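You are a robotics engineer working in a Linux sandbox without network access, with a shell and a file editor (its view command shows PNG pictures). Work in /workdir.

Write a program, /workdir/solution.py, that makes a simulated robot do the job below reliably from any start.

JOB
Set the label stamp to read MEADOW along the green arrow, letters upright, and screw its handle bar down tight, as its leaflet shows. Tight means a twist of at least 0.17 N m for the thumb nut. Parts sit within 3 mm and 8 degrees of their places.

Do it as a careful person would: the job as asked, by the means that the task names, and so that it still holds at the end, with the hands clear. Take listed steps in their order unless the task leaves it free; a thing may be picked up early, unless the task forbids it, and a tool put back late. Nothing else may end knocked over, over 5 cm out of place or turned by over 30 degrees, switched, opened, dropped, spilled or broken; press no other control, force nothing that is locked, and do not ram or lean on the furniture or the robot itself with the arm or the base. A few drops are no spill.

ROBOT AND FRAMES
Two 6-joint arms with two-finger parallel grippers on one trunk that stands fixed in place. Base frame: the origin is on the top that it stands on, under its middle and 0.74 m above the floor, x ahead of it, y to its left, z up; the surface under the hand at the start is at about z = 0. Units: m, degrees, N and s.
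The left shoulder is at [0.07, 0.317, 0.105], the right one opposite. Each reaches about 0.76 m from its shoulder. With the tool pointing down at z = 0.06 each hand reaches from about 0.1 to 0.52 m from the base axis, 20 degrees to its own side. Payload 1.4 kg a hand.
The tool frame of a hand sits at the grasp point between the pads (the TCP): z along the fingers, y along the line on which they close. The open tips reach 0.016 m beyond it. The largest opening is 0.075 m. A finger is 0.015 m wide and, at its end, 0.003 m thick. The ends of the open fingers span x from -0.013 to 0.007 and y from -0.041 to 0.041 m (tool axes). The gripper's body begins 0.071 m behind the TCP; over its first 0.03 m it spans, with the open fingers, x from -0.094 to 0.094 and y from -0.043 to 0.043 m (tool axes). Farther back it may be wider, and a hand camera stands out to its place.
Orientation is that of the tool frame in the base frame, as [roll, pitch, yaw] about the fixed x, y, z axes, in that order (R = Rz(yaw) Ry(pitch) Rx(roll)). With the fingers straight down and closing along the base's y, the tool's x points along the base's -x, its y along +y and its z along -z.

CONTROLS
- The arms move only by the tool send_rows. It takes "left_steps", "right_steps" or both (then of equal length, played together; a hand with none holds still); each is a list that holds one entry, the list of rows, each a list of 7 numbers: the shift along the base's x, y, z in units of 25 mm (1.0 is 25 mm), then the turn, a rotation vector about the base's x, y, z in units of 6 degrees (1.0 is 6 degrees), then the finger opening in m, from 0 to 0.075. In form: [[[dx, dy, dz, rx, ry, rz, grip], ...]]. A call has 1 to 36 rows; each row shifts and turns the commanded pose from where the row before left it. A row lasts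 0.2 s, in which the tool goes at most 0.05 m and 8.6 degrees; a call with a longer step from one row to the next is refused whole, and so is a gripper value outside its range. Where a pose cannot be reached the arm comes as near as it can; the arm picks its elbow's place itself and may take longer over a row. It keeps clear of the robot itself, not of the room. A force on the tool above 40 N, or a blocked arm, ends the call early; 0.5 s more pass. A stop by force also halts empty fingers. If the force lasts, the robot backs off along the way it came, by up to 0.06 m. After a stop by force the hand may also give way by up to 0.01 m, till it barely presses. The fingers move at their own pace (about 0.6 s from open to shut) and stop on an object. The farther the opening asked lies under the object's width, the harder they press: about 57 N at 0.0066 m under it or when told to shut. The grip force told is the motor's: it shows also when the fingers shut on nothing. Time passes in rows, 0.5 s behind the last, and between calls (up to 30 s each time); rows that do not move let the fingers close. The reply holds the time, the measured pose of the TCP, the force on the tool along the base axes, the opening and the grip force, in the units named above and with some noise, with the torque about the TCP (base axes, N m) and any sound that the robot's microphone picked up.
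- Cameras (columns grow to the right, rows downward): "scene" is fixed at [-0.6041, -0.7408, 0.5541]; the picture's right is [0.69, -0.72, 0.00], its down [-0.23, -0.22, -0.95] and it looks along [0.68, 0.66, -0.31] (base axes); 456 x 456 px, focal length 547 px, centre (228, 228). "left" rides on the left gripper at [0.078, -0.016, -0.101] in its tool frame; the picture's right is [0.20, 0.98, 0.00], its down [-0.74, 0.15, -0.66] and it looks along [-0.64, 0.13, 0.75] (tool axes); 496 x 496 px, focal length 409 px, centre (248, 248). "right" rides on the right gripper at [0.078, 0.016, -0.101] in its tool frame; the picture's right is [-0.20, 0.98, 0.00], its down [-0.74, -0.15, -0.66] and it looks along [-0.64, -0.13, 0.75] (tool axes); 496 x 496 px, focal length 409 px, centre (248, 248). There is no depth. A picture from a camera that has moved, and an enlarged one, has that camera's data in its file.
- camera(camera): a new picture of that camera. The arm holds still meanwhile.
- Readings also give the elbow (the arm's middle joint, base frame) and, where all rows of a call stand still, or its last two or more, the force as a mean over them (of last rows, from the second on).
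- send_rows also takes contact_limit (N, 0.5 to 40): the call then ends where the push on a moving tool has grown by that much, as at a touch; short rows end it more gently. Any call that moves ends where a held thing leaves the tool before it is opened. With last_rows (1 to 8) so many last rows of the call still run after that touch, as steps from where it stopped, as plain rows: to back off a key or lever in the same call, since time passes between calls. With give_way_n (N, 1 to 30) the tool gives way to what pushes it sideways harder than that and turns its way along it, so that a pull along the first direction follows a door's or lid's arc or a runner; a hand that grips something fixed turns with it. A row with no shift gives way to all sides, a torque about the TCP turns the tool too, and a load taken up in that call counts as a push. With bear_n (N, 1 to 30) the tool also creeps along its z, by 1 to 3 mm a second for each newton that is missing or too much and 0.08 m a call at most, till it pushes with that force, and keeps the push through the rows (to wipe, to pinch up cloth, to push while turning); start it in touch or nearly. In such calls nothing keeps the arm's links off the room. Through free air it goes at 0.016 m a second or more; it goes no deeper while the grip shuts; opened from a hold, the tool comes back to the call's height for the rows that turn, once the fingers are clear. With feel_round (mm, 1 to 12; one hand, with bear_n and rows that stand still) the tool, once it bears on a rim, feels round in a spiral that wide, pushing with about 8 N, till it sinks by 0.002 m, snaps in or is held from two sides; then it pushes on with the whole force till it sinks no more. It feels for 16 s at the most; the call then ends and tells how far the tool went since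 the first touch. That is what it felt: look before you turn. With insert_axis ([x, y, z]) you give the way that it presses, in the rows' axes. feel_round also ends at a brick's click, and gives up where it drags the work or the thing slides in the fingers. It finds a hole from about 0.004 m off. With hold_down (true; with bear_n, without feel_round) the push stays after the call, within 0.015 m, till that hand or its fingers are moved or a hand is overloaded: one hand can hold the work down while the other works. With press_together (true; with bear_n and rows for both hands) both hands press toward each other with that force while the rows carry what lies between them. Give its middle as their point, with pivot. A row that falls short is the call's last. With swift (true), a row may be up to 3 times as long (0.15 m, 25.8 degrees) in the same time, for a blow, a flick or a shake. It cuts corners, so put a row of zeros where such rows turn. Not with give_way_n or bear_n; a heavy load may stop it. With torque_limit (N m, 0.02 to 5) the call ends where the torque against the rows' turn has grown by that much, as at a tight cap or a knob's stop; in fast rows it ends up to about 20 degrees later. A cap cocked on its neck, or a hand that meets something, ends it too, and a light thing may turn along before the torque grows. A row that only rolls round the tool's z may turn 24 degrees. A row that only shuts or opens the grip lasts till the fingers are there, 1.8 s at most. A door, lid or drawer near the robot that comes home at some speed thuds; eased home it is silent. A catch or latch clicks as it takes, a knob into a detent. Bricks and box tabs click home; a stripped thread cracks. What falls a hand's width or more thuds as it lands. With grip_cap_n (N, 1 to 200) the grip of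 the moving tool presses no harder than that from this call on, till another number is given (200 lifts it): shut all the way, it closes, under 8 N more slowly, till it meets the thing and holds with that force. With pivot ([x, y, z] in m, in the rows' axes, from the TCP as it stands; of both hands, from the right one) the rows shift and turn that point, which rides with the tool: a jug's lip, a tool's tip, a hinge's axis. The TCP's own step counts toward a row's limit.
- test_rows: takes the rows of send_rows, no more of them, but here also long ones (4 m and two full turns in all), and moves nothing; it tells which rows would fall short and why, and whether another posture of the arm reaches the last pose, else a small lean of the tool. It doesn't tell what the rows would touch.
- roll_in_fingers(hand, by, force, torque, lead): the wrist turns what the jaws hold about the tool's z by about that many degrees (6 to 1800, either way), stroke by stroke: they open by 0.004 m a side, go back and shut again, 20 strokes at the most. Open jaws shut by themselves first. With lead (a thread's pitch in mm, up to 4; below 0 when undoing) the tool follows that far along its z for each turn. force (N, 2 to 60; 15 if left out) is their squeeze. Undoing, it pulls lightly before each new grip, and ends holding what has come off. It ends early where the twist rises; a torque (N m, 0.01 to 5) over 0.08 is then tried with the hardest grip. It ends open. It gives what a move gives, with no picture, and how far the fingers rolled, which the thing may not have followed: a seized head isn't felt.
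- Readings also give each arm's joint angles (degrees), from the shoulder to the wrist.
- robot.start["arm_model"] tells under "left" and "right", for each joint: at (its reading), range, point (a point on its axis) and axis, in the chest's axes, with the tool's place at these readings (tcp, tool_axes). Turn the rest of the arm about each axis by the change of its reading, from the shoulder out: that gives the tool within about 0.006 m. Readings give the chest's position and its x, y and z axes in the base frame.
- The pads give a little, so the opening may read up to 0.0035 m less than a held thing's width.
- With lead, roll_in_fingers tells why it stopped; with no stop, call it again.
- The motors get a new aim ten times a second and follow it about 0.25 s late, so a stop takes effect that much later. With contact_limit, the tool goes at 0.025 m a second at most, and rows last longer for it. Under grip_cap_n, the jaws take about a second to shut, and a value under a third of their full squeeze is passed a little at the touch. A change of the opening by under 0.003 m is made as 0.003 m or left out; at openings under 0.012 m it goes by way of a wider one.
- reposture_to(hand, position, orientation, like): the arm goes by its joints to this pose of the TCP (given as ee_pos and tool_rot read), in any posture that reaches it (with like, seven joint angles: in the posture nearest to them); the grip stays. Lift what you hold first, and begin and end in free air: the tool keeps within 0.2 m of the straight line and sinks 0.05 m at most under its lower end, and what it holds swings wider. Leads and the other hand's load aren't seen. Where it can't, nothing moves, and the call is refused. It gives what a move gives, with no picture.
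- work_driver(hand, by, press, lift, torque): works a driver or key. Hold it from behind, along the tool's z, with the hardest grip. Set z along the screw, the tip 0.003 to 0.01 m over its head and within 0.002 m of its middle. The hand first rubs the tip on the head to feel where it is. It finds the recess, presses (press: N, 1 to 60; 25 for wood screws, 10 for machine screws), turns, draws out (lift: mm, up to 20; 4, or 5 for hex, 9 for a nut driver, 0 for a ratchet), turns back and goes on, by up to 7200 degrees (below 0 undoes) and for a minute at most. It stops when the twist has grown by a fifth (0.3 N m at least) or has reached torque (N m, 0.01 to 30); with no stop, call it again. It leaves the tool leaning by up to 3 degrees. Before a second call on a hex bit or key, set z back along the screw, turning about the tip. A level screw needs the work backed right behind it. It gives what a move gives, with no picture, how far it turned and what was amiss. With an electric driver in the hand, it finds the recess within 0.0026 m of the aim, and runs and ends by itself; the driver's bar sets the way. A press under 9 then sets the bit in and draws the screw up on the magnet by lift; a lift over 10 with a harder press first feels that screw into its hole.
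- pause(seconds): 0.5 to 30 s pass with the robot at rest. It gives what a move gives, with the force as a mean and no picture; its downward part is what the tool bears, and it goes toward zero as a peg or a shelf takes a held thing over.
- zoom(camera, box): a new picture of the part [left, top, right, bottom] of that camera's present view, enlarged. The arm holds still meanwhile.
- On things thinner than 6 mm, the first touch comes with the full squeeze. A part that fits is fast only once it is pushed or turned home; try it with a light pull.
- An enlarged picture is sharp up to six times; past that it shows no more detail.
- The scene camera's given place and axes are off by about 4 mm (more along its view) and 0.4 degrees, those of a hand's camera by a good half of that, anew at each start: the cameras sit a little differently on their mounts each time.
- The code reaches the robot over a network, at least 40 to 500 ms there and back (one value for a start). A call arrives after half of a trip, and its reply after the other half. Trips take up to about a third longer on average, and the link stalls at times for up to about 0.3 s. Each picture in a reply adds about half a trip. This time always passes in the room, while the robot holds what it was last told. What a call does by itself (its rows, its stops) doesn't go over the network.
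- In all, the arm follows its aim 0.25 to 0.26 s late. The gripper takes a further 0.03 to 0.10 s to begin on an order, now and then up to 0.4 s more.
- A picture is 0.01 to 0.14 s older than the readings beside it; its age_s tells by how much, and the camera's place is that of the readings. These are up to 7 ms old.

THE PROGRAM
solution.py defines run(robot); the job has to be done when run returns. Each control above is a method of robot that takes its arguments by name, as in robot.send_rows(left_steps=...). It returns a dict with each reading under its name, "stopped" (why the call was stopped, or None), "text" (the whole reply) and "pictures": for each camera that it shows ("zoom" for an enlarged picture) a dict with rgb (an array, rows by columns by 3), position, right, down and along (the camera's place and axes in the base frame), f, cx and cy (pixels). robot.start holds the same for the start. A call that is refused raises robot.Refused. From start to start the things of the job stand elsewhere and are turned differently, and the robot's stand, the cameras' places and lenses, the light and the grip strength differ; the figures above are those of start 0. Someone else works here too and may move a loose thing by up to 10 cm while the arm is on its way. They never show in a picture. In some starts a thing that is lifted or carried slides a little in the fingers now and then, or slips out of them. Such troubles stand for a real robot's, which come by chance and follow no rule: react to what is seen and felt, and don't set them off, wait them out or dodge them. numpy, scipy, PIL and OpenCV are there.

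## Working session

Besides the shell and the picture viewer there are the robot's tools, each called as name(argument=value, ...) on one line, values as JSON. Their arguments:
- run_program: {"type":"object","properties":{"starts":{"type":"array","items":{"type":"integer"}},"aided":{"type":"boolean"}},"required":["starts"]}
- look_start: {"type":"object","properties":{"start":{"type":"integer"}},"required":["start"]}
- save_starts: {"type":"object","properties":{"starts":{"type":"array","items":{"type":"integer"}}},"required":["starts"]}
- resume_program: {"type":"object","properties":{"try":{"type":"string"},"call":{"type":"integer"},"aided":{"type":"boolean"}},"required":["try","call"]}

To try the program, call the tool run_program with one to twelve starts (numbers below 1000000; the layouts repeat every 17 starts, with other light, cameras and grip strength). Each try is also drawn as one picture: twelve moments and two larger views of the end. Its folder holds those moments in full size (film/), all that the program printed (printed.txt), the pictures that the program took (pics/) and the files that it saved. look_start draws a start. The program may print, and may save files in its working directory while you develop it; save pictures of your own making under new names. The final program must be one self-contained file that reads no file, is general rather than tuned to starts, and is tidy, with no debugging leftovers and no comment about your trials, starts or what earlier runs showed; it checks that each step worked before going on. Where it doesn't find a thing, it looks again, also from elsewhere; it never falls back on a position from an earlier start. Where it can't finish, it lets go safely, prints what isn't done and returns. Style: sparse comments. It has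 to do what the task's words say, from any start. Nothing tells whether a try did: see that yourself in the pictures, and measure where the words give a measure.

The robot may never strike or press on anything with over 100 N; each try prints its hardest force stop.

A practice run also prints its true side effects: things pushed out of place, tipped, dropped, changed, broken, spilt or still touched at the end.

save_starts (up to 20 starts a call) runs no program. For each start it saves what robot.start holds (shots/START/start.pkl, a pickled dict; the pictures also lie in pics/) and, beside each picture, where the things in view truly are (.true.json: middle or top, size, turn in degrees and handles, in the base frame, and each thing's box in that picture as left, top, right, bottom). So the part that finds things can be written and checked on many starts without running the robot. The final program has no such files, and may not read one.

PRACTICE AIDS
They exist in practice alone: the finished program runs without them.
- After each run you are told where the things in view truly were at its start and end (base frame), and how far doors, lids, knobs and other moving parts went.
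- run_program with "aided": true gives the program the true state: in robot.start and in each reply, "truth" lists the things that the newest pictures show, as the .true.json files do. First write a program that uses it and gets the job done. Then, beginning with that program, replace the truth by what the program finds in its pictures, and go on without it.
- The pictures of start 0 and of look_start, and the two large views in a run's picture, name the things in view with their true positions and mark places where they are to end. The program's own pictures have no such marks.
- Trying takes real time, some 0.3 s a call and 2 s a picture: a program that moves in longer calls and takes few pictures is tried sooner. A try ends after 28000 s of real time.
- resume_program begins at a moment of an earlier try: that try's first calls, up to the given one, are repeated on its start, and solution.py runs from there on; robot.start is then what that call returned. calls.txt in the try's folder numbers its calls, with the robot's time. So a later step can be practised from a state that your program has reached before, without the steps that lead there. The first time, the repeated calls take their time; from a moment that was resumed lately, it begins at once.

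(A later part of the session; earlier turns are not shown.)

View /tmp/m2.png

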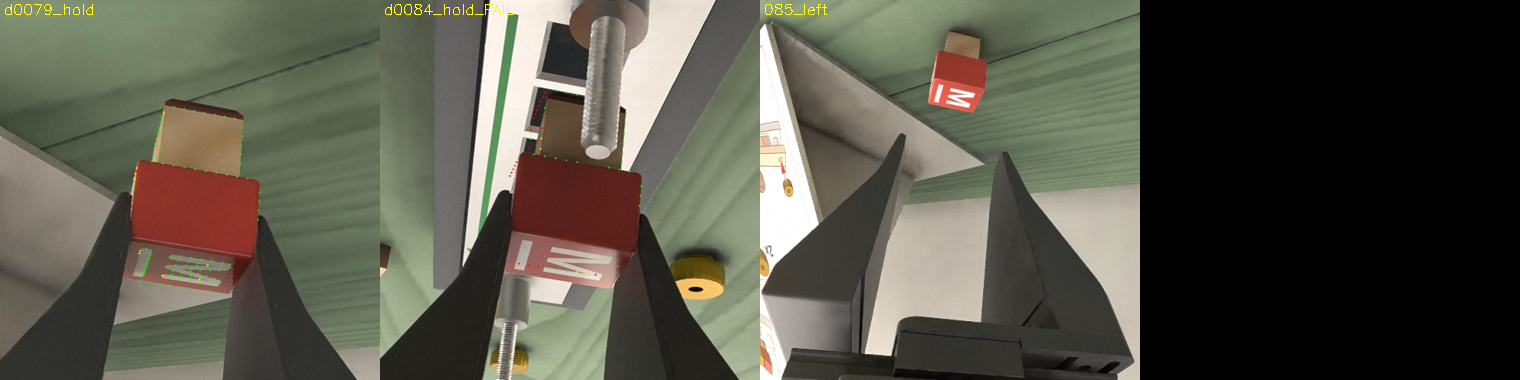

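```bash
cd /workdir && wc -l src/*.py && cat build.sh && cat src/7_job.py
```

```text
  154 src/0_base.py
  210 src/1_vision.py
  153 src/2_models.py
  325 src/3_arm.py
  115 src/4_plan.py
  188 src/5_world.py
  341 src/6_find.py
  458 src/7_job.py
 1944 total
#!/bin/bash
cd /workdir; if [ -z "$1" ]; then cat src/[0-9]_*.py > solution.py; else cat src/[0-9]_*.py dev/hooks.py dev/truth.py dev/$1.py > solution.py; fi; python3 -m py_compile solution.py && wc -l solution.py


# ---------------------------------------------------------------- picking up and setting down

class Handler(Finder):
    def stops(self, thing, ground, rests, step=30):
        """Poses in which the thing can be set down on free spots between the arms."""
        grid = np.array([shift(x, y) for x in np.arange(0.14, 0.47, 0.01) for y in np.arange(-0.35, 0.351, 0.01)])
        free = ground.room(grid, np.r_[ring(0.015, 0, n=6), ring(0.03, 0, n=10)], 6) > -1 * MM
        spots = []
        for p in sorted(grid[free & self.bare(grid[:, :3, 3]), :3, 3],
                        key=lambda p: max(norm(p - arm.chain.base) for arm in self.arms)):
            if all(norm(p - s) > 0.045 + 0.3 * abs(p[1]) for s in spots):
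                spots.append(p)
        if not spots:
            raise Setback("no free spot on the table")
        stops = np.array([pose(rz(a), p) @ X for p in spots[:24] for a in range(0, 360, step) for X in rests])
        return stops[ground.room(stops, thing.bulk, 10) > -1 * MM]

    def plan(self, thing, goals, lift):
        """The arm and grasp to pick the thing with, and where it goes: a goal, or a stop for a new grasp. Or None."""
        grasps, ground = GRASPS[thing.kind], self.ground(thing)
        here = grasp_costs(self.arms, grasps, thing.pose[None], ground, 0.012, 0.6)[0] + thing.shunned
        there = 1.5 * grasp_costs(self.arms, grasps, goals, self.ground(thing, *self.blocks), lift)
        there[:, :, ~grasps.final] = np.inf
        stops, costs, checked = np.zeros((0, 4, 4)), None, set()
        while len(checked) < 60:
            direct, to_go = here + there.min(0), there.min(0)
            onward = np.full((1, *here.shape), np.inf)
            if direct.min() > 9 and costs is None:
                rests = thing.rests()[:1 if thing.pose[2, 2] > 0.7 else 6]
                stops = self.stops(thing, ground, rests, 90 if thing.kind == "nut" else 30)
                costs = grasp_costs(self.arms, grasps, stops, ground, 0.012)
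            for _ in range(4 if len(stops) else 0):
                onward = costs + 6 + (costs + to_go).min((1, 2), keepdims=True)
                to_go = np.minimum(to_go, onward.min(0))
            total = np.minimum(direct, here + onward.min(0))
            a, k = np.unravel_index(total.argmin(), total.shape)
            if np.isinf(total[a, k]):
                break
            arm, last = self.arms[a], total[a, k] == direct[a, k]
            i = (there if last else onward)[:, a, k].argmin()
            self.use(arm)
            arm.opening = grasps.width[k] + PLAY
            if (a, k) not in checked:
                checked.add((a, k))
                here[a, k] += arm.cramped(thing.pose @ grasps.poses[k])
            elif (a, k, last, i) not in checked:
                checked.add((a, k, last, i))
                (there if last else costs)[i, a, k] += arm.cramped((goals if last else stops)[i] @ grasps.poses[k])
            else:
                return (arm, k, i, None) if last else (arm, k, None, stops[i])
        return None

    def drag(self, thing):
        """Draws a thing that no grasp reaches into the open, with the fingertips on its top."""
        ground, planned = self.ground(thing), thing.pose
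        P = carry(planned, thing.points)
        top = P[P[:, 2] > P[:, 2].max() - 2 * MM].mean(0)
        tips = np.array([tool_pose(h, a, top, 0, -6.5 * MM * np.sign(a))
                         for h, a in options(range(0, 360, 15), range(-40, 51, 10)).T])
        moves = np.array([shift(*rz(a) @ EX * length) for a in range(0, 360, 15) for length in (0.035, 0.055)])
        costs = grasp_costs(self.arms, Grasps(tips, 0.008 - PLAY), np.array([shift(), *moves]), ground, 0.012)
        costs = costs[1:] + costs[0]
        for cost, move in zip(costs, moves):
            way = np.array([shift(*u * move[:3, 3]) @ planned for u in (0.25, 0.5, 0.75, 1)])
            reach = min(norm(top + move[:3, 3] - arm.chain.base) for arm in self.arms)
            cost += 300 * np.mean(np.subtract(*ground.under(way, thing.bulk, ground.grown[2])) < -2 * MM)
            cost += 40 * np.mean([ground.under(move, ring(r, 0) + top, ground.grown[6])[1] > 0 for r in (0.03, 0.045)])
            cost += 200 * max(abs(reach - 0.32) - 0.12, 0)
        for _ in range(40):
            m, a, k = np.unravel_index(costs.argmin(), costs.shape)
            if np.isinf(costs[m, a, k]):
                break
            arm, touch = self.arms[a], inv(planned) @ tips[k]
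            self.use(arm)
            arm.opening = 0.008
            if np.isinf(arm.cramped(tips[k])):
                costs[:, a, k] = np.inf
            elif np.isinf(arm.cramped(moves[m] @ tips[k])):
                costs[m, a, k] = np.inf
            else:
                self.approach(arm, thing, shift(z=3 * MM) @ tips[k])
                arm.settle(shift(z=3 * MM) @ thing.pose @ touch, TIP, 1.5 * MM)
                T = shift(z=-7 * MM) @ thing.pose @ touch
                arm.follow([*arm.line(T), *arm.line(moves[m] @ T, T)], 0.004, press=True)
                thing.lose(carry(moves[m], thing.centre))
                return arm.follow(arm.rise(arm.tool(), 0.04), 0.012)

    def confirm(self, arm, thing, planned):
        """Checks that the thing is still at its planned pose, unless it is hidden from here."""
        if self.gone(arm, thing, arm.see(), 0.012):
            thing.lose(carry(planned, thing.middle))
            raise Setback(f"the {thing.name} is not where it was")
        distance, angle = apart(planned, thing.pose)
        if distance > 0.012 or angle > 8:
            raise Setback(f"the {thing.name} has moved")

    def approach(self, arm, thing, T):
        """Brings the empty hand down to T, looking twice whether the thing is still there."""
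        planned = thing.pose
        self.travel(arm, arm.tool(arm.rise(T, 0.04)[-1]))
        self.confirm(arm, thing, planned)
        T = thing.pose @ inv(planned) @ T
        arm.follow([*arm.rise(T, 0.025)[::-1], arm.joints(T)], 0.012)
        self.confirm(arm, thing, planned)

    def close_on(self, arm, T, force):
        arm.settle(T, 0.6 * TIP, 0.9 * MM)
        if norm(arm.miss(T, 0.6 * TIP, arm.q)[:3]) > 5 * MM:
            raise Setback(f"the {arm.hand} hand does not get to its place")
        arm.grip(0, grip_cap_n=force)

    def pick(self, arm, thing, k, sure):
        grasps = GRASPS[thing.kind]
        grasp, width = grasps.poses[k], grasps.width[k]
        self.use(arm)
        arm.opening = width + PLAY
        tried = np.outer([a is arm for a in self.arms], norm((grasps.poses - grasp).reshape(-1, 16)) < 0.3)
        thing.shunned = thing.shunned + 2.0 * tried
        self.approach(arm, thing, thing.pose @ grasp)
        self.close_on(arm, thing.pose @ grasp, grasps.force)
        if not width - 0.006 < arm.width < width + 0.004:
            thing.lose(thing.centre)
            raise Setback(f"missed the {thing.name}")
        arm.load, arm.grasp, arm.hold = thing, grasp, inv(arm.tool()) @ thing.pose
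        arm.hold[1, 3] -= carry(arm.hold, thing.middle)[1]
        arm.follow(arm.rise(arm.tool(), 0.03), 0.012)
        self.check_hold(arm, sure)
        thing.shunned = thing.shunned - 2.0 * tried

    def release(self, arm):
        thing, arm.load = arm.load, None
        if thing:
            thing.put(arm.tool() @ arm.hold, 3 * MM, 4, 2 * MM, 3)
        arm.grip(max(arm.width, 0.024) + 0.016)
        arm.follow(arm.rise(arm.tool(), 0.033), 0.012)

    def set_down(self, arm, X):
        thing = arm.load
        self.travel(arm, arm.tool(arm.rise(X @ inv(arm.hold), 0.03)[-1]))
        self.check_hold(arm, False)
        T = X @ inv(arm.hold)
        T[2, 3] += max(2 * MM - carry(T, self.swept(arm)[:-len(thing.bulk)])[:, 2].min(), 0)
        arm.follow([*arm.rise(T, 0.02)[::-1], *arm.line(shift(z=-3 * MM) @ T, T)], 0.006, press=True)
        self.release(arm)
        thing.put(thing.flat(thing.pose), 3 * MM, 4)
        self.confirm(arm, thing, thing.pose)

    def put_aside(self, arm):
        """Sets the load down on a free spot: flat if the hand can, else as it hangs."""
        thing, ground = arm.load, self.ground()
        hanging = ry(-10) @ DOWN @ arm.hold[:3, :3]
        hanging = pose(hanging, -hanging @ thing.middle)
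        hanging[2, 3] -= carry(hanging, thing.points)[:, 2].min()
        stops = self.stops(thing, ground, [*thing.rests(), hanging])
        lifted = shift(z=4 * MM) @ stops
        costs = grasp_costs([arm], Grasps([inv(arm.hold)], arm.width), lifted, ground, 0.012, 0.6)[:, 0, 0]
        costs += 5 * (stops[:, 2, 2] < 0.7) + 30 * (np.abs(stops[:, 2, :3]).max(1) < 0.995)
        costs += 10 * norm(stops[:, :3, 3] - arm.tool()[:3, 3])
        if not np.isfinite(costs).any():
            raise Setback(f"nowhere to put the {thing.name}")
        self.set_down(arm, stops[costs.argmin()])

    def free_hands(self):
        """After a setback: sets down what a hand still holds, and lifts the open hand off."""
        arm = self.active
        arm.note(self.robot.pause(seconds=1))
        try:
            self.check_grip(arm)
        except Setback:
            pass
        if arm.load:
            self.put_aside(arm)
        elif not arm.opening:
            self.release(arm)

    def let_go(self):
        """The last resort: lowers a load straight down onto what is under it."""
        arm = self.active
        if arm.load:
            room = self.ground().room(arm.tool(), self.swept(arm), 2)
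            arm.follow(arm.line(shift(z=-room) @ arm.tool()), 0.008)
            self.release(arm)

    def make_room(self, thing):
        """At first only has the thing and its neighbours looked at anew; the next time, drags it."""
        thing.stuck = not thing.stuck
        if not thing.stuck:
            return self.drag(thing)
        for other in [t for t in self.parts if t.known and not t.carrier and norm(t.centre - thing.centre) < 0.1]:
            other.lose(other.centre)
        self.find([thing], self.parts)

    def fetch(self, thing, places, lift):
        """Gets the thing into a hand, in a grasp that reaches one of the places, given in the frame."""
        for _ in range(6):
            plan = self.plan(thing, self.frame.pose @ places, lift)
            if not plan:
                self.make_room(thing)
                break
            arm, k, goal, stop = plan
            self.pick(arm, thing, k, stop is None)
            if stop is None:
                return arm, places[goal]
            self.set_down(arm, stop)
        raise Setback(f"found no good grasp of the {thing.name}")


# ---------------------------------------------------------------- the job

class Job(Handler):
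    # The torque reading at which a nut is left; it includes the wrist's friction.
    TIGHT = 0.36
    NUT_SEAT = (COLLAR_TOP + BAR_THICK) * MM

    def __init__(self, robot):
        super().__init__(robot)
        self.proofread, self.tight = False, []

    def see_stamp(self, arm, views):
        """Takes the frame, and the bar once it is on, as landmarks."""
        return any([self.sight(arm, t, views) for t in (self.frame, self.bar) if t is self.frame or t.carrier])

    def sits(self, arm, thing, place, view, height):
        """Whether the thing shows on this place in the frame; if so, it is taken to ride there from now on."""
        thing.put(place, 0.6 * MM, 3, 4 * MM, 3, self.frame)
        if self.sight(arm, thing, self.with_close_up(arm, thing, view)[-1:]):
            d = gap(place, thing.seat)
            turned = norm(d[3:5] if thing.kind == "nut" else d[3:])
            if norm(d[:2]) < 2 * MM and -8 * MM < d[2] < height and turned < 6 * DEG:
                return True
        thing.lose(thing.centre)
        return False

    def with_close_up(self, arm, thing, view):
        P = carry(inv(arm.camera()), thing.centre)
        return [view] if thing is self.bar else [view, self.close_up(arm, view, P, thing.radius + 0.016)]

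    def line_up(self, arm, entry, clear, within):
        """Holds the load just over its entry pose, given in the frame, so that the shoulder alone lowers it there."""
        def target():
            return self.frame.pose @ entry @ inv(arm.hold)

        self.travel(arm, arm.tool(arm.rise(target(), clear)[-1]))
        for attempt in range(6):
            if not self.see_stamp(arm, self.check_hold(arm)):
                self.frame.loosen(2 * MM, 1)
                raise Setback("cannot make out the frame")
            distance, angle = apart(inv(arm.hold), arm.grasp)
            if distance > 8 * MM or angle > 12:
                raise Setback(f"the {arm.load.name} has slid in the fingers")
            if attempt == 0:
                arm.follow(arm.line(shift(z=5 * MM) @ target()), 0.008)
            if arm.settle(target(), arm.hold[:3, 3], within * (1 + attempt / 4), 5 * MM) and attempt:
                break
        if norm(arm.miss(target(), arm.hold[:3, 3], arm.q)[:2]) > 3.5 * MM:
            raise Setback(f"cannot line the {arm.load.name} up")
        return target()

    def push(self, arm, T, depth):
        """Lowers the load from over its entry at T by depth and presses it home; gives how far short it stays."""
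        point, home = arm.hold[:3, 3], shift(z=-depth) @ T
        q = arm.q.copy()
        while arm.miss(T, point, q)[2] < 3 * MM:
            q[1] += 0.05
        arm.follow([q, *arm.line(shift(z=-8 * MM) @ home, arm.tool(q))], 0.004, press=True)
        for size in (0.8, 1.5, 2.2):
            if -arm.miss(home, point, arm.q)[2] < 2 * MM:
                break
            wiggle = [(0, 0.4, 0, np.sin(a), np.cos(a), 2 * np.sin(a / 2)) for a in np.linspace(0, 4 * np.pi, 17)]
            arm.send([*arm.aim + size * np.array(wiggle), arm.aim])
        self.frame.loosen(0.7 * MM, 0.3)
        self.check_hold(arm, False)
        return (inv(self.frame.pose) @ arm.tool() @ arm.hold)[2, 3]

    def insert(self, thing, places, depth, clear, height=1.6 * MM):
        """Brings the thing down by depth onto one of the places, given in the frame, and checks that it sits there."""
        self.find([self.frame])
        for _ in range(2):  # it may be there already, if it slipped out just above
            X = inv(self.frame.pose) @ (thing.pose if thing.known else shift(*thing.last))
            place = min(places, key=lambda place: apart(place, X) @ np.array([1, 1e-5]))
            off = norm((place - X)[:2, 3])
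            near = (off < 0.006 and apart(place, X)[1] < 15) if thing.known else off < 0.03
            if near and self.inspect([(thing, place)], height):
                return
            if thing.known:
                break
            self.find([thing])
        arm, place = self.fetch(thing, places, depth + 0.008)
        for _ in range(3):
            T = self.line_up(arm, shift(z=depth) @ place, clear, 0.5 * MM)
            if self.push(arm, T, depth) < place[2, 3] + 4 * MM:
                break
            arm.follow(arm.rise(arm.tool(), 0.025), 0.008)
        else:
            raise Setback(f"the {thing.name} does not go in")
        self.release(arm)
        view = arm.see()
        self.see_stamp(arm, [view])
        if not self.sits(arm, thing, place, view, height):
            raise Setback(f"the {thing.name} does not sit right")

    def inspect(self, seats, height):
        """Looks from up to three places whether each thing sits on its place."""
        used = set()
        for _ in range(3):
            arm = self.go_and_look(sum(self.around((self.frame.pose @ X)[:3, 3], 0.04) for _, X in seats), used)
            view = arm.see()
            if self.see_stamp(arm, [view]):
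                seats = [(thing, place) for thing, place in seats if not self.sits(arm, thing, place, view, height)]
            if not seats:
                return True
        return False

    def pocket(self, block):
        return shift((self.blocks.index(block) - 2.5) * POCKET_PITCH * MM, 0, -SHANK * MM)

    def set_letter(self, block):
        self.insert(block, self.pocket(block)[None], SHANK * MM, 0.022)

    def read_word(self):
        self.proofread = self.inspect([(block, self.pocket(block)) for block in self.blocks], 2.2 * MM)

    def set_bar(self):
        places = np.array([pose(rz(a), COLLAR_TOP * MM * EZ) for a in (0, 180)])
        self.insert(self.bar, places, (STUD_TOP - COLLAR_TOP) * MM, 0.015)

    def set_nut(self, nut):
        taken = [np.sign(other.seat[0, 3]) for other in self.nuts if other.carrier]
        places = [pose(rz(a), np.array([side * STUD_X, 0, STUD_TOP - 8]) * MM)
                  for side in (-1, 1) if side not in taken for a in range(0, 360, 15)]
        self.insert(nut, np.array(places), 8 * MM, 0.015, 4 * MM)

    def circle(self, nut):
        """The arm that can go farthest round the nut, and its tool poses there in clockwise order."""
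        ground, choices = self.ground(nut), []
        for lean in (0, 10, 20, 30):
            poses = np.array([tool_pose(-h, lean, 9 * MM * EZ, 4.5 * MM) for h in range(0, 360, 4)])
            costs = grasp_costs(self.arms, Grasps(poses, 24.6 * MM), self.upright(nut)[None], ground, 0.01)[0]
            for arm, blocked in zip(self.arms, np.isinf(costs)):
                order = np.roll(np.arange(len(poses)), -blocked.argmax())
                arc = max(np.split(order, np.flatnonzero(blocked[order])), key=len)[3:-2]
                choices.append((len(arc) * (1 - lean / 45) + 5 * (arm is self.active), arm, poses[arc]))
        _, arm, poses = max(choices, key=lambda choice: choice[0])
        if len(poses) < 12:
            raise Setback(f"cannot turn the {nut.name}")
        return arm, poses

    def see_nut(self, arm, nut):
        """Measures how far down its stud the nut is."""
        self.frame.loosen(0.5 * MM, 0.2)
        nut.loosen(0.15 * MM, 0, 0.6 * MM, 0.5)
        views = self.with_close_up(arm, nut, arm.see())
        self.see_stamp(arm, views)
        if not self.sight(arm, nut, views[-1:]):
            nut.lose(nut.centre)
            raise Setback(f"the {nut.name} is not on its stud")

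    def upright(self, nut):
        return pose(self.frame.pose[:3, :3], nut.pose[:3, 3])

    def screw(self, nut):
        """Runs the nut down in long, light strokes, then tightens it in short ones with a hard grip."""
        arm, grasps = self.circle(nut)
        self.use(arm)
        arm.opening, snug = 0.042, nut in self.tight
        rolls = arm.joints(self.upright(nut) @ grasps)[:, 5]
        middle = min(np.abs(rolls - 16).argmin(), len(grasps) - 9)
        T = self.upright(nut) @ grasps[middle if snug else 0]
        self.travel(arm, arm.tool(arm.rise(T, 0.025)[-1]))
        self.see_nut(arm, nut)
        for _ in range(50):
            path, first = arm.joints(self.upright(nut) @ grasps), middle if snug else 0
            at = np.abs(path[:, 5] - arm.q[5]).argmin()
            back = np.linspace(at, first, abs(at - first) + 1).round().astype(int)
            arm.follow(path[back], 0.04 if at != first else 0.01)
            arm.take_aim()
            self.see_nut(arm, nut)
            self.close_on(arm, self.upright(nut) @ grasps[first], 200 if snug else 10)
            if not 0.02 < arm.width < 0.028:
                raise Setback(f"missed the {nut.name}")
            path, down = arm.joints(self.upright(nut) @ grasps), nut.seat[2, 3] < self.NUT_SEAT + 2 * MM
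            if snug:
                twist = self.tighten(arm, arm.joints(self.upright(nut) @ grasps[first:first + 9]))
            else:
                twist = arm.twist if arm.follow(path, torque_limit=0.1) else 0.2
            arm.grip(0.042)
            if snug and twist >= self.TIGHT:
                self.release(arm)
                if not down:
                    raise Setback(f"the {nut.name} jams before it is down")
                return self.tight.append(nut)
            snug = down and twist > 0.12
        raise Setback(f"the {nut.name} does not tighten")

    def tighten(self, arm, path):
        """Turns on in small steps till two readings in a row are high enough; gives the last twist."""
        steps = np.linspace(0, len(path) - 1, 2 * len(path) - 1)[1:]
        path = np.array([np.interp(steps, range(len(path)), column) for column in (path - path[0] + arm.q).T]).T
        for aim in arm.ahead(path)[0]:
            arm.send([aim] * 2)
            twist = arm.twist
            if twist >= self.TIGHT:
                arm.note(self.robot.pause(seconds=0.5))
                twist = (twist + arm.twist) / 2
            if twist >= self.TIGHT or arm.width < 0.0215:
                break
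        return twist

    def left_to_do(self):
        """The open steps in their order, as (words, action, arguments)."""
        steps = [(not self.surveyed, "finding the parts", self.survey)]
        steps += [(not b.carrier, f"setting the {b.name}", self.set_letter, b) for b in self.blocks]
        steps += [(not self.proofread, "checking the word", self.read_word),
                  (not self.bar.carrier, "laying the handle bar on", self.set_bar)]
        for nut in self.nuts:
            steps += [(not nut.carrier, f"putting the {nut.name} on", self.set_nut, nut),
                      (nut not in self.tight, f"tightening the {nut.name}", self.screw, nut)]
        if self.tight:
            first = self.tight[0]
            steps += [(self.tight.count(first) < 2, f"retightening the {first.name}", self.screw, first)]
        return [step[1:] for step in steps if step[0]]

    def attempt(self, action, *arguments):
        try:
            action(*arguments)
            return True
        except (Setback, self.robot.Refused, ValueError, TypeError, IndexError, cv2.error) as setback:
            print("Setback:", setback)
            for arm in self.arms:
                arm.aim = arm.aim if isinstance(setback, Setback) else None
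            return False

    def work(self):
        tries = Counter()
        while self.left_to_do() and not any(arm.load for arm in self.arms):
            steps = self.left_to_do()
            if steps[0][1] == self.set_letter:
                # A stubborn letter lets others go first; the leaflet sets them three at a time.
                steps = sorted((step for step in steps if step[1] == self.set_letter),
                               key=lambda step: tries[step[0]] // 3 + self.blocks.index(step[2]) // 3 * 2)
            words, *step = steps[0]
            tries[words] += 1
            if tries[words] > 12:
                break
            if not self.attempt(*step):
                any(self.attempt(action) for action in (self.free_hands, self.free_hands, self.let_go))
        for arm in sorted(self.arms, key=lambda arm: arm is not self.active):
            if arm.load:
                self.attempt(self.release, arm)
            self.attempt(self.park, arm)
        left = [words for words, *_ in self.left_to_do()]
        print("Not done: " + "; ".join(left) if left else "Done: the stamp reads MEADOW and both thumb nuts are tight.")


def run(robot):
    Job(robot).work()
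```

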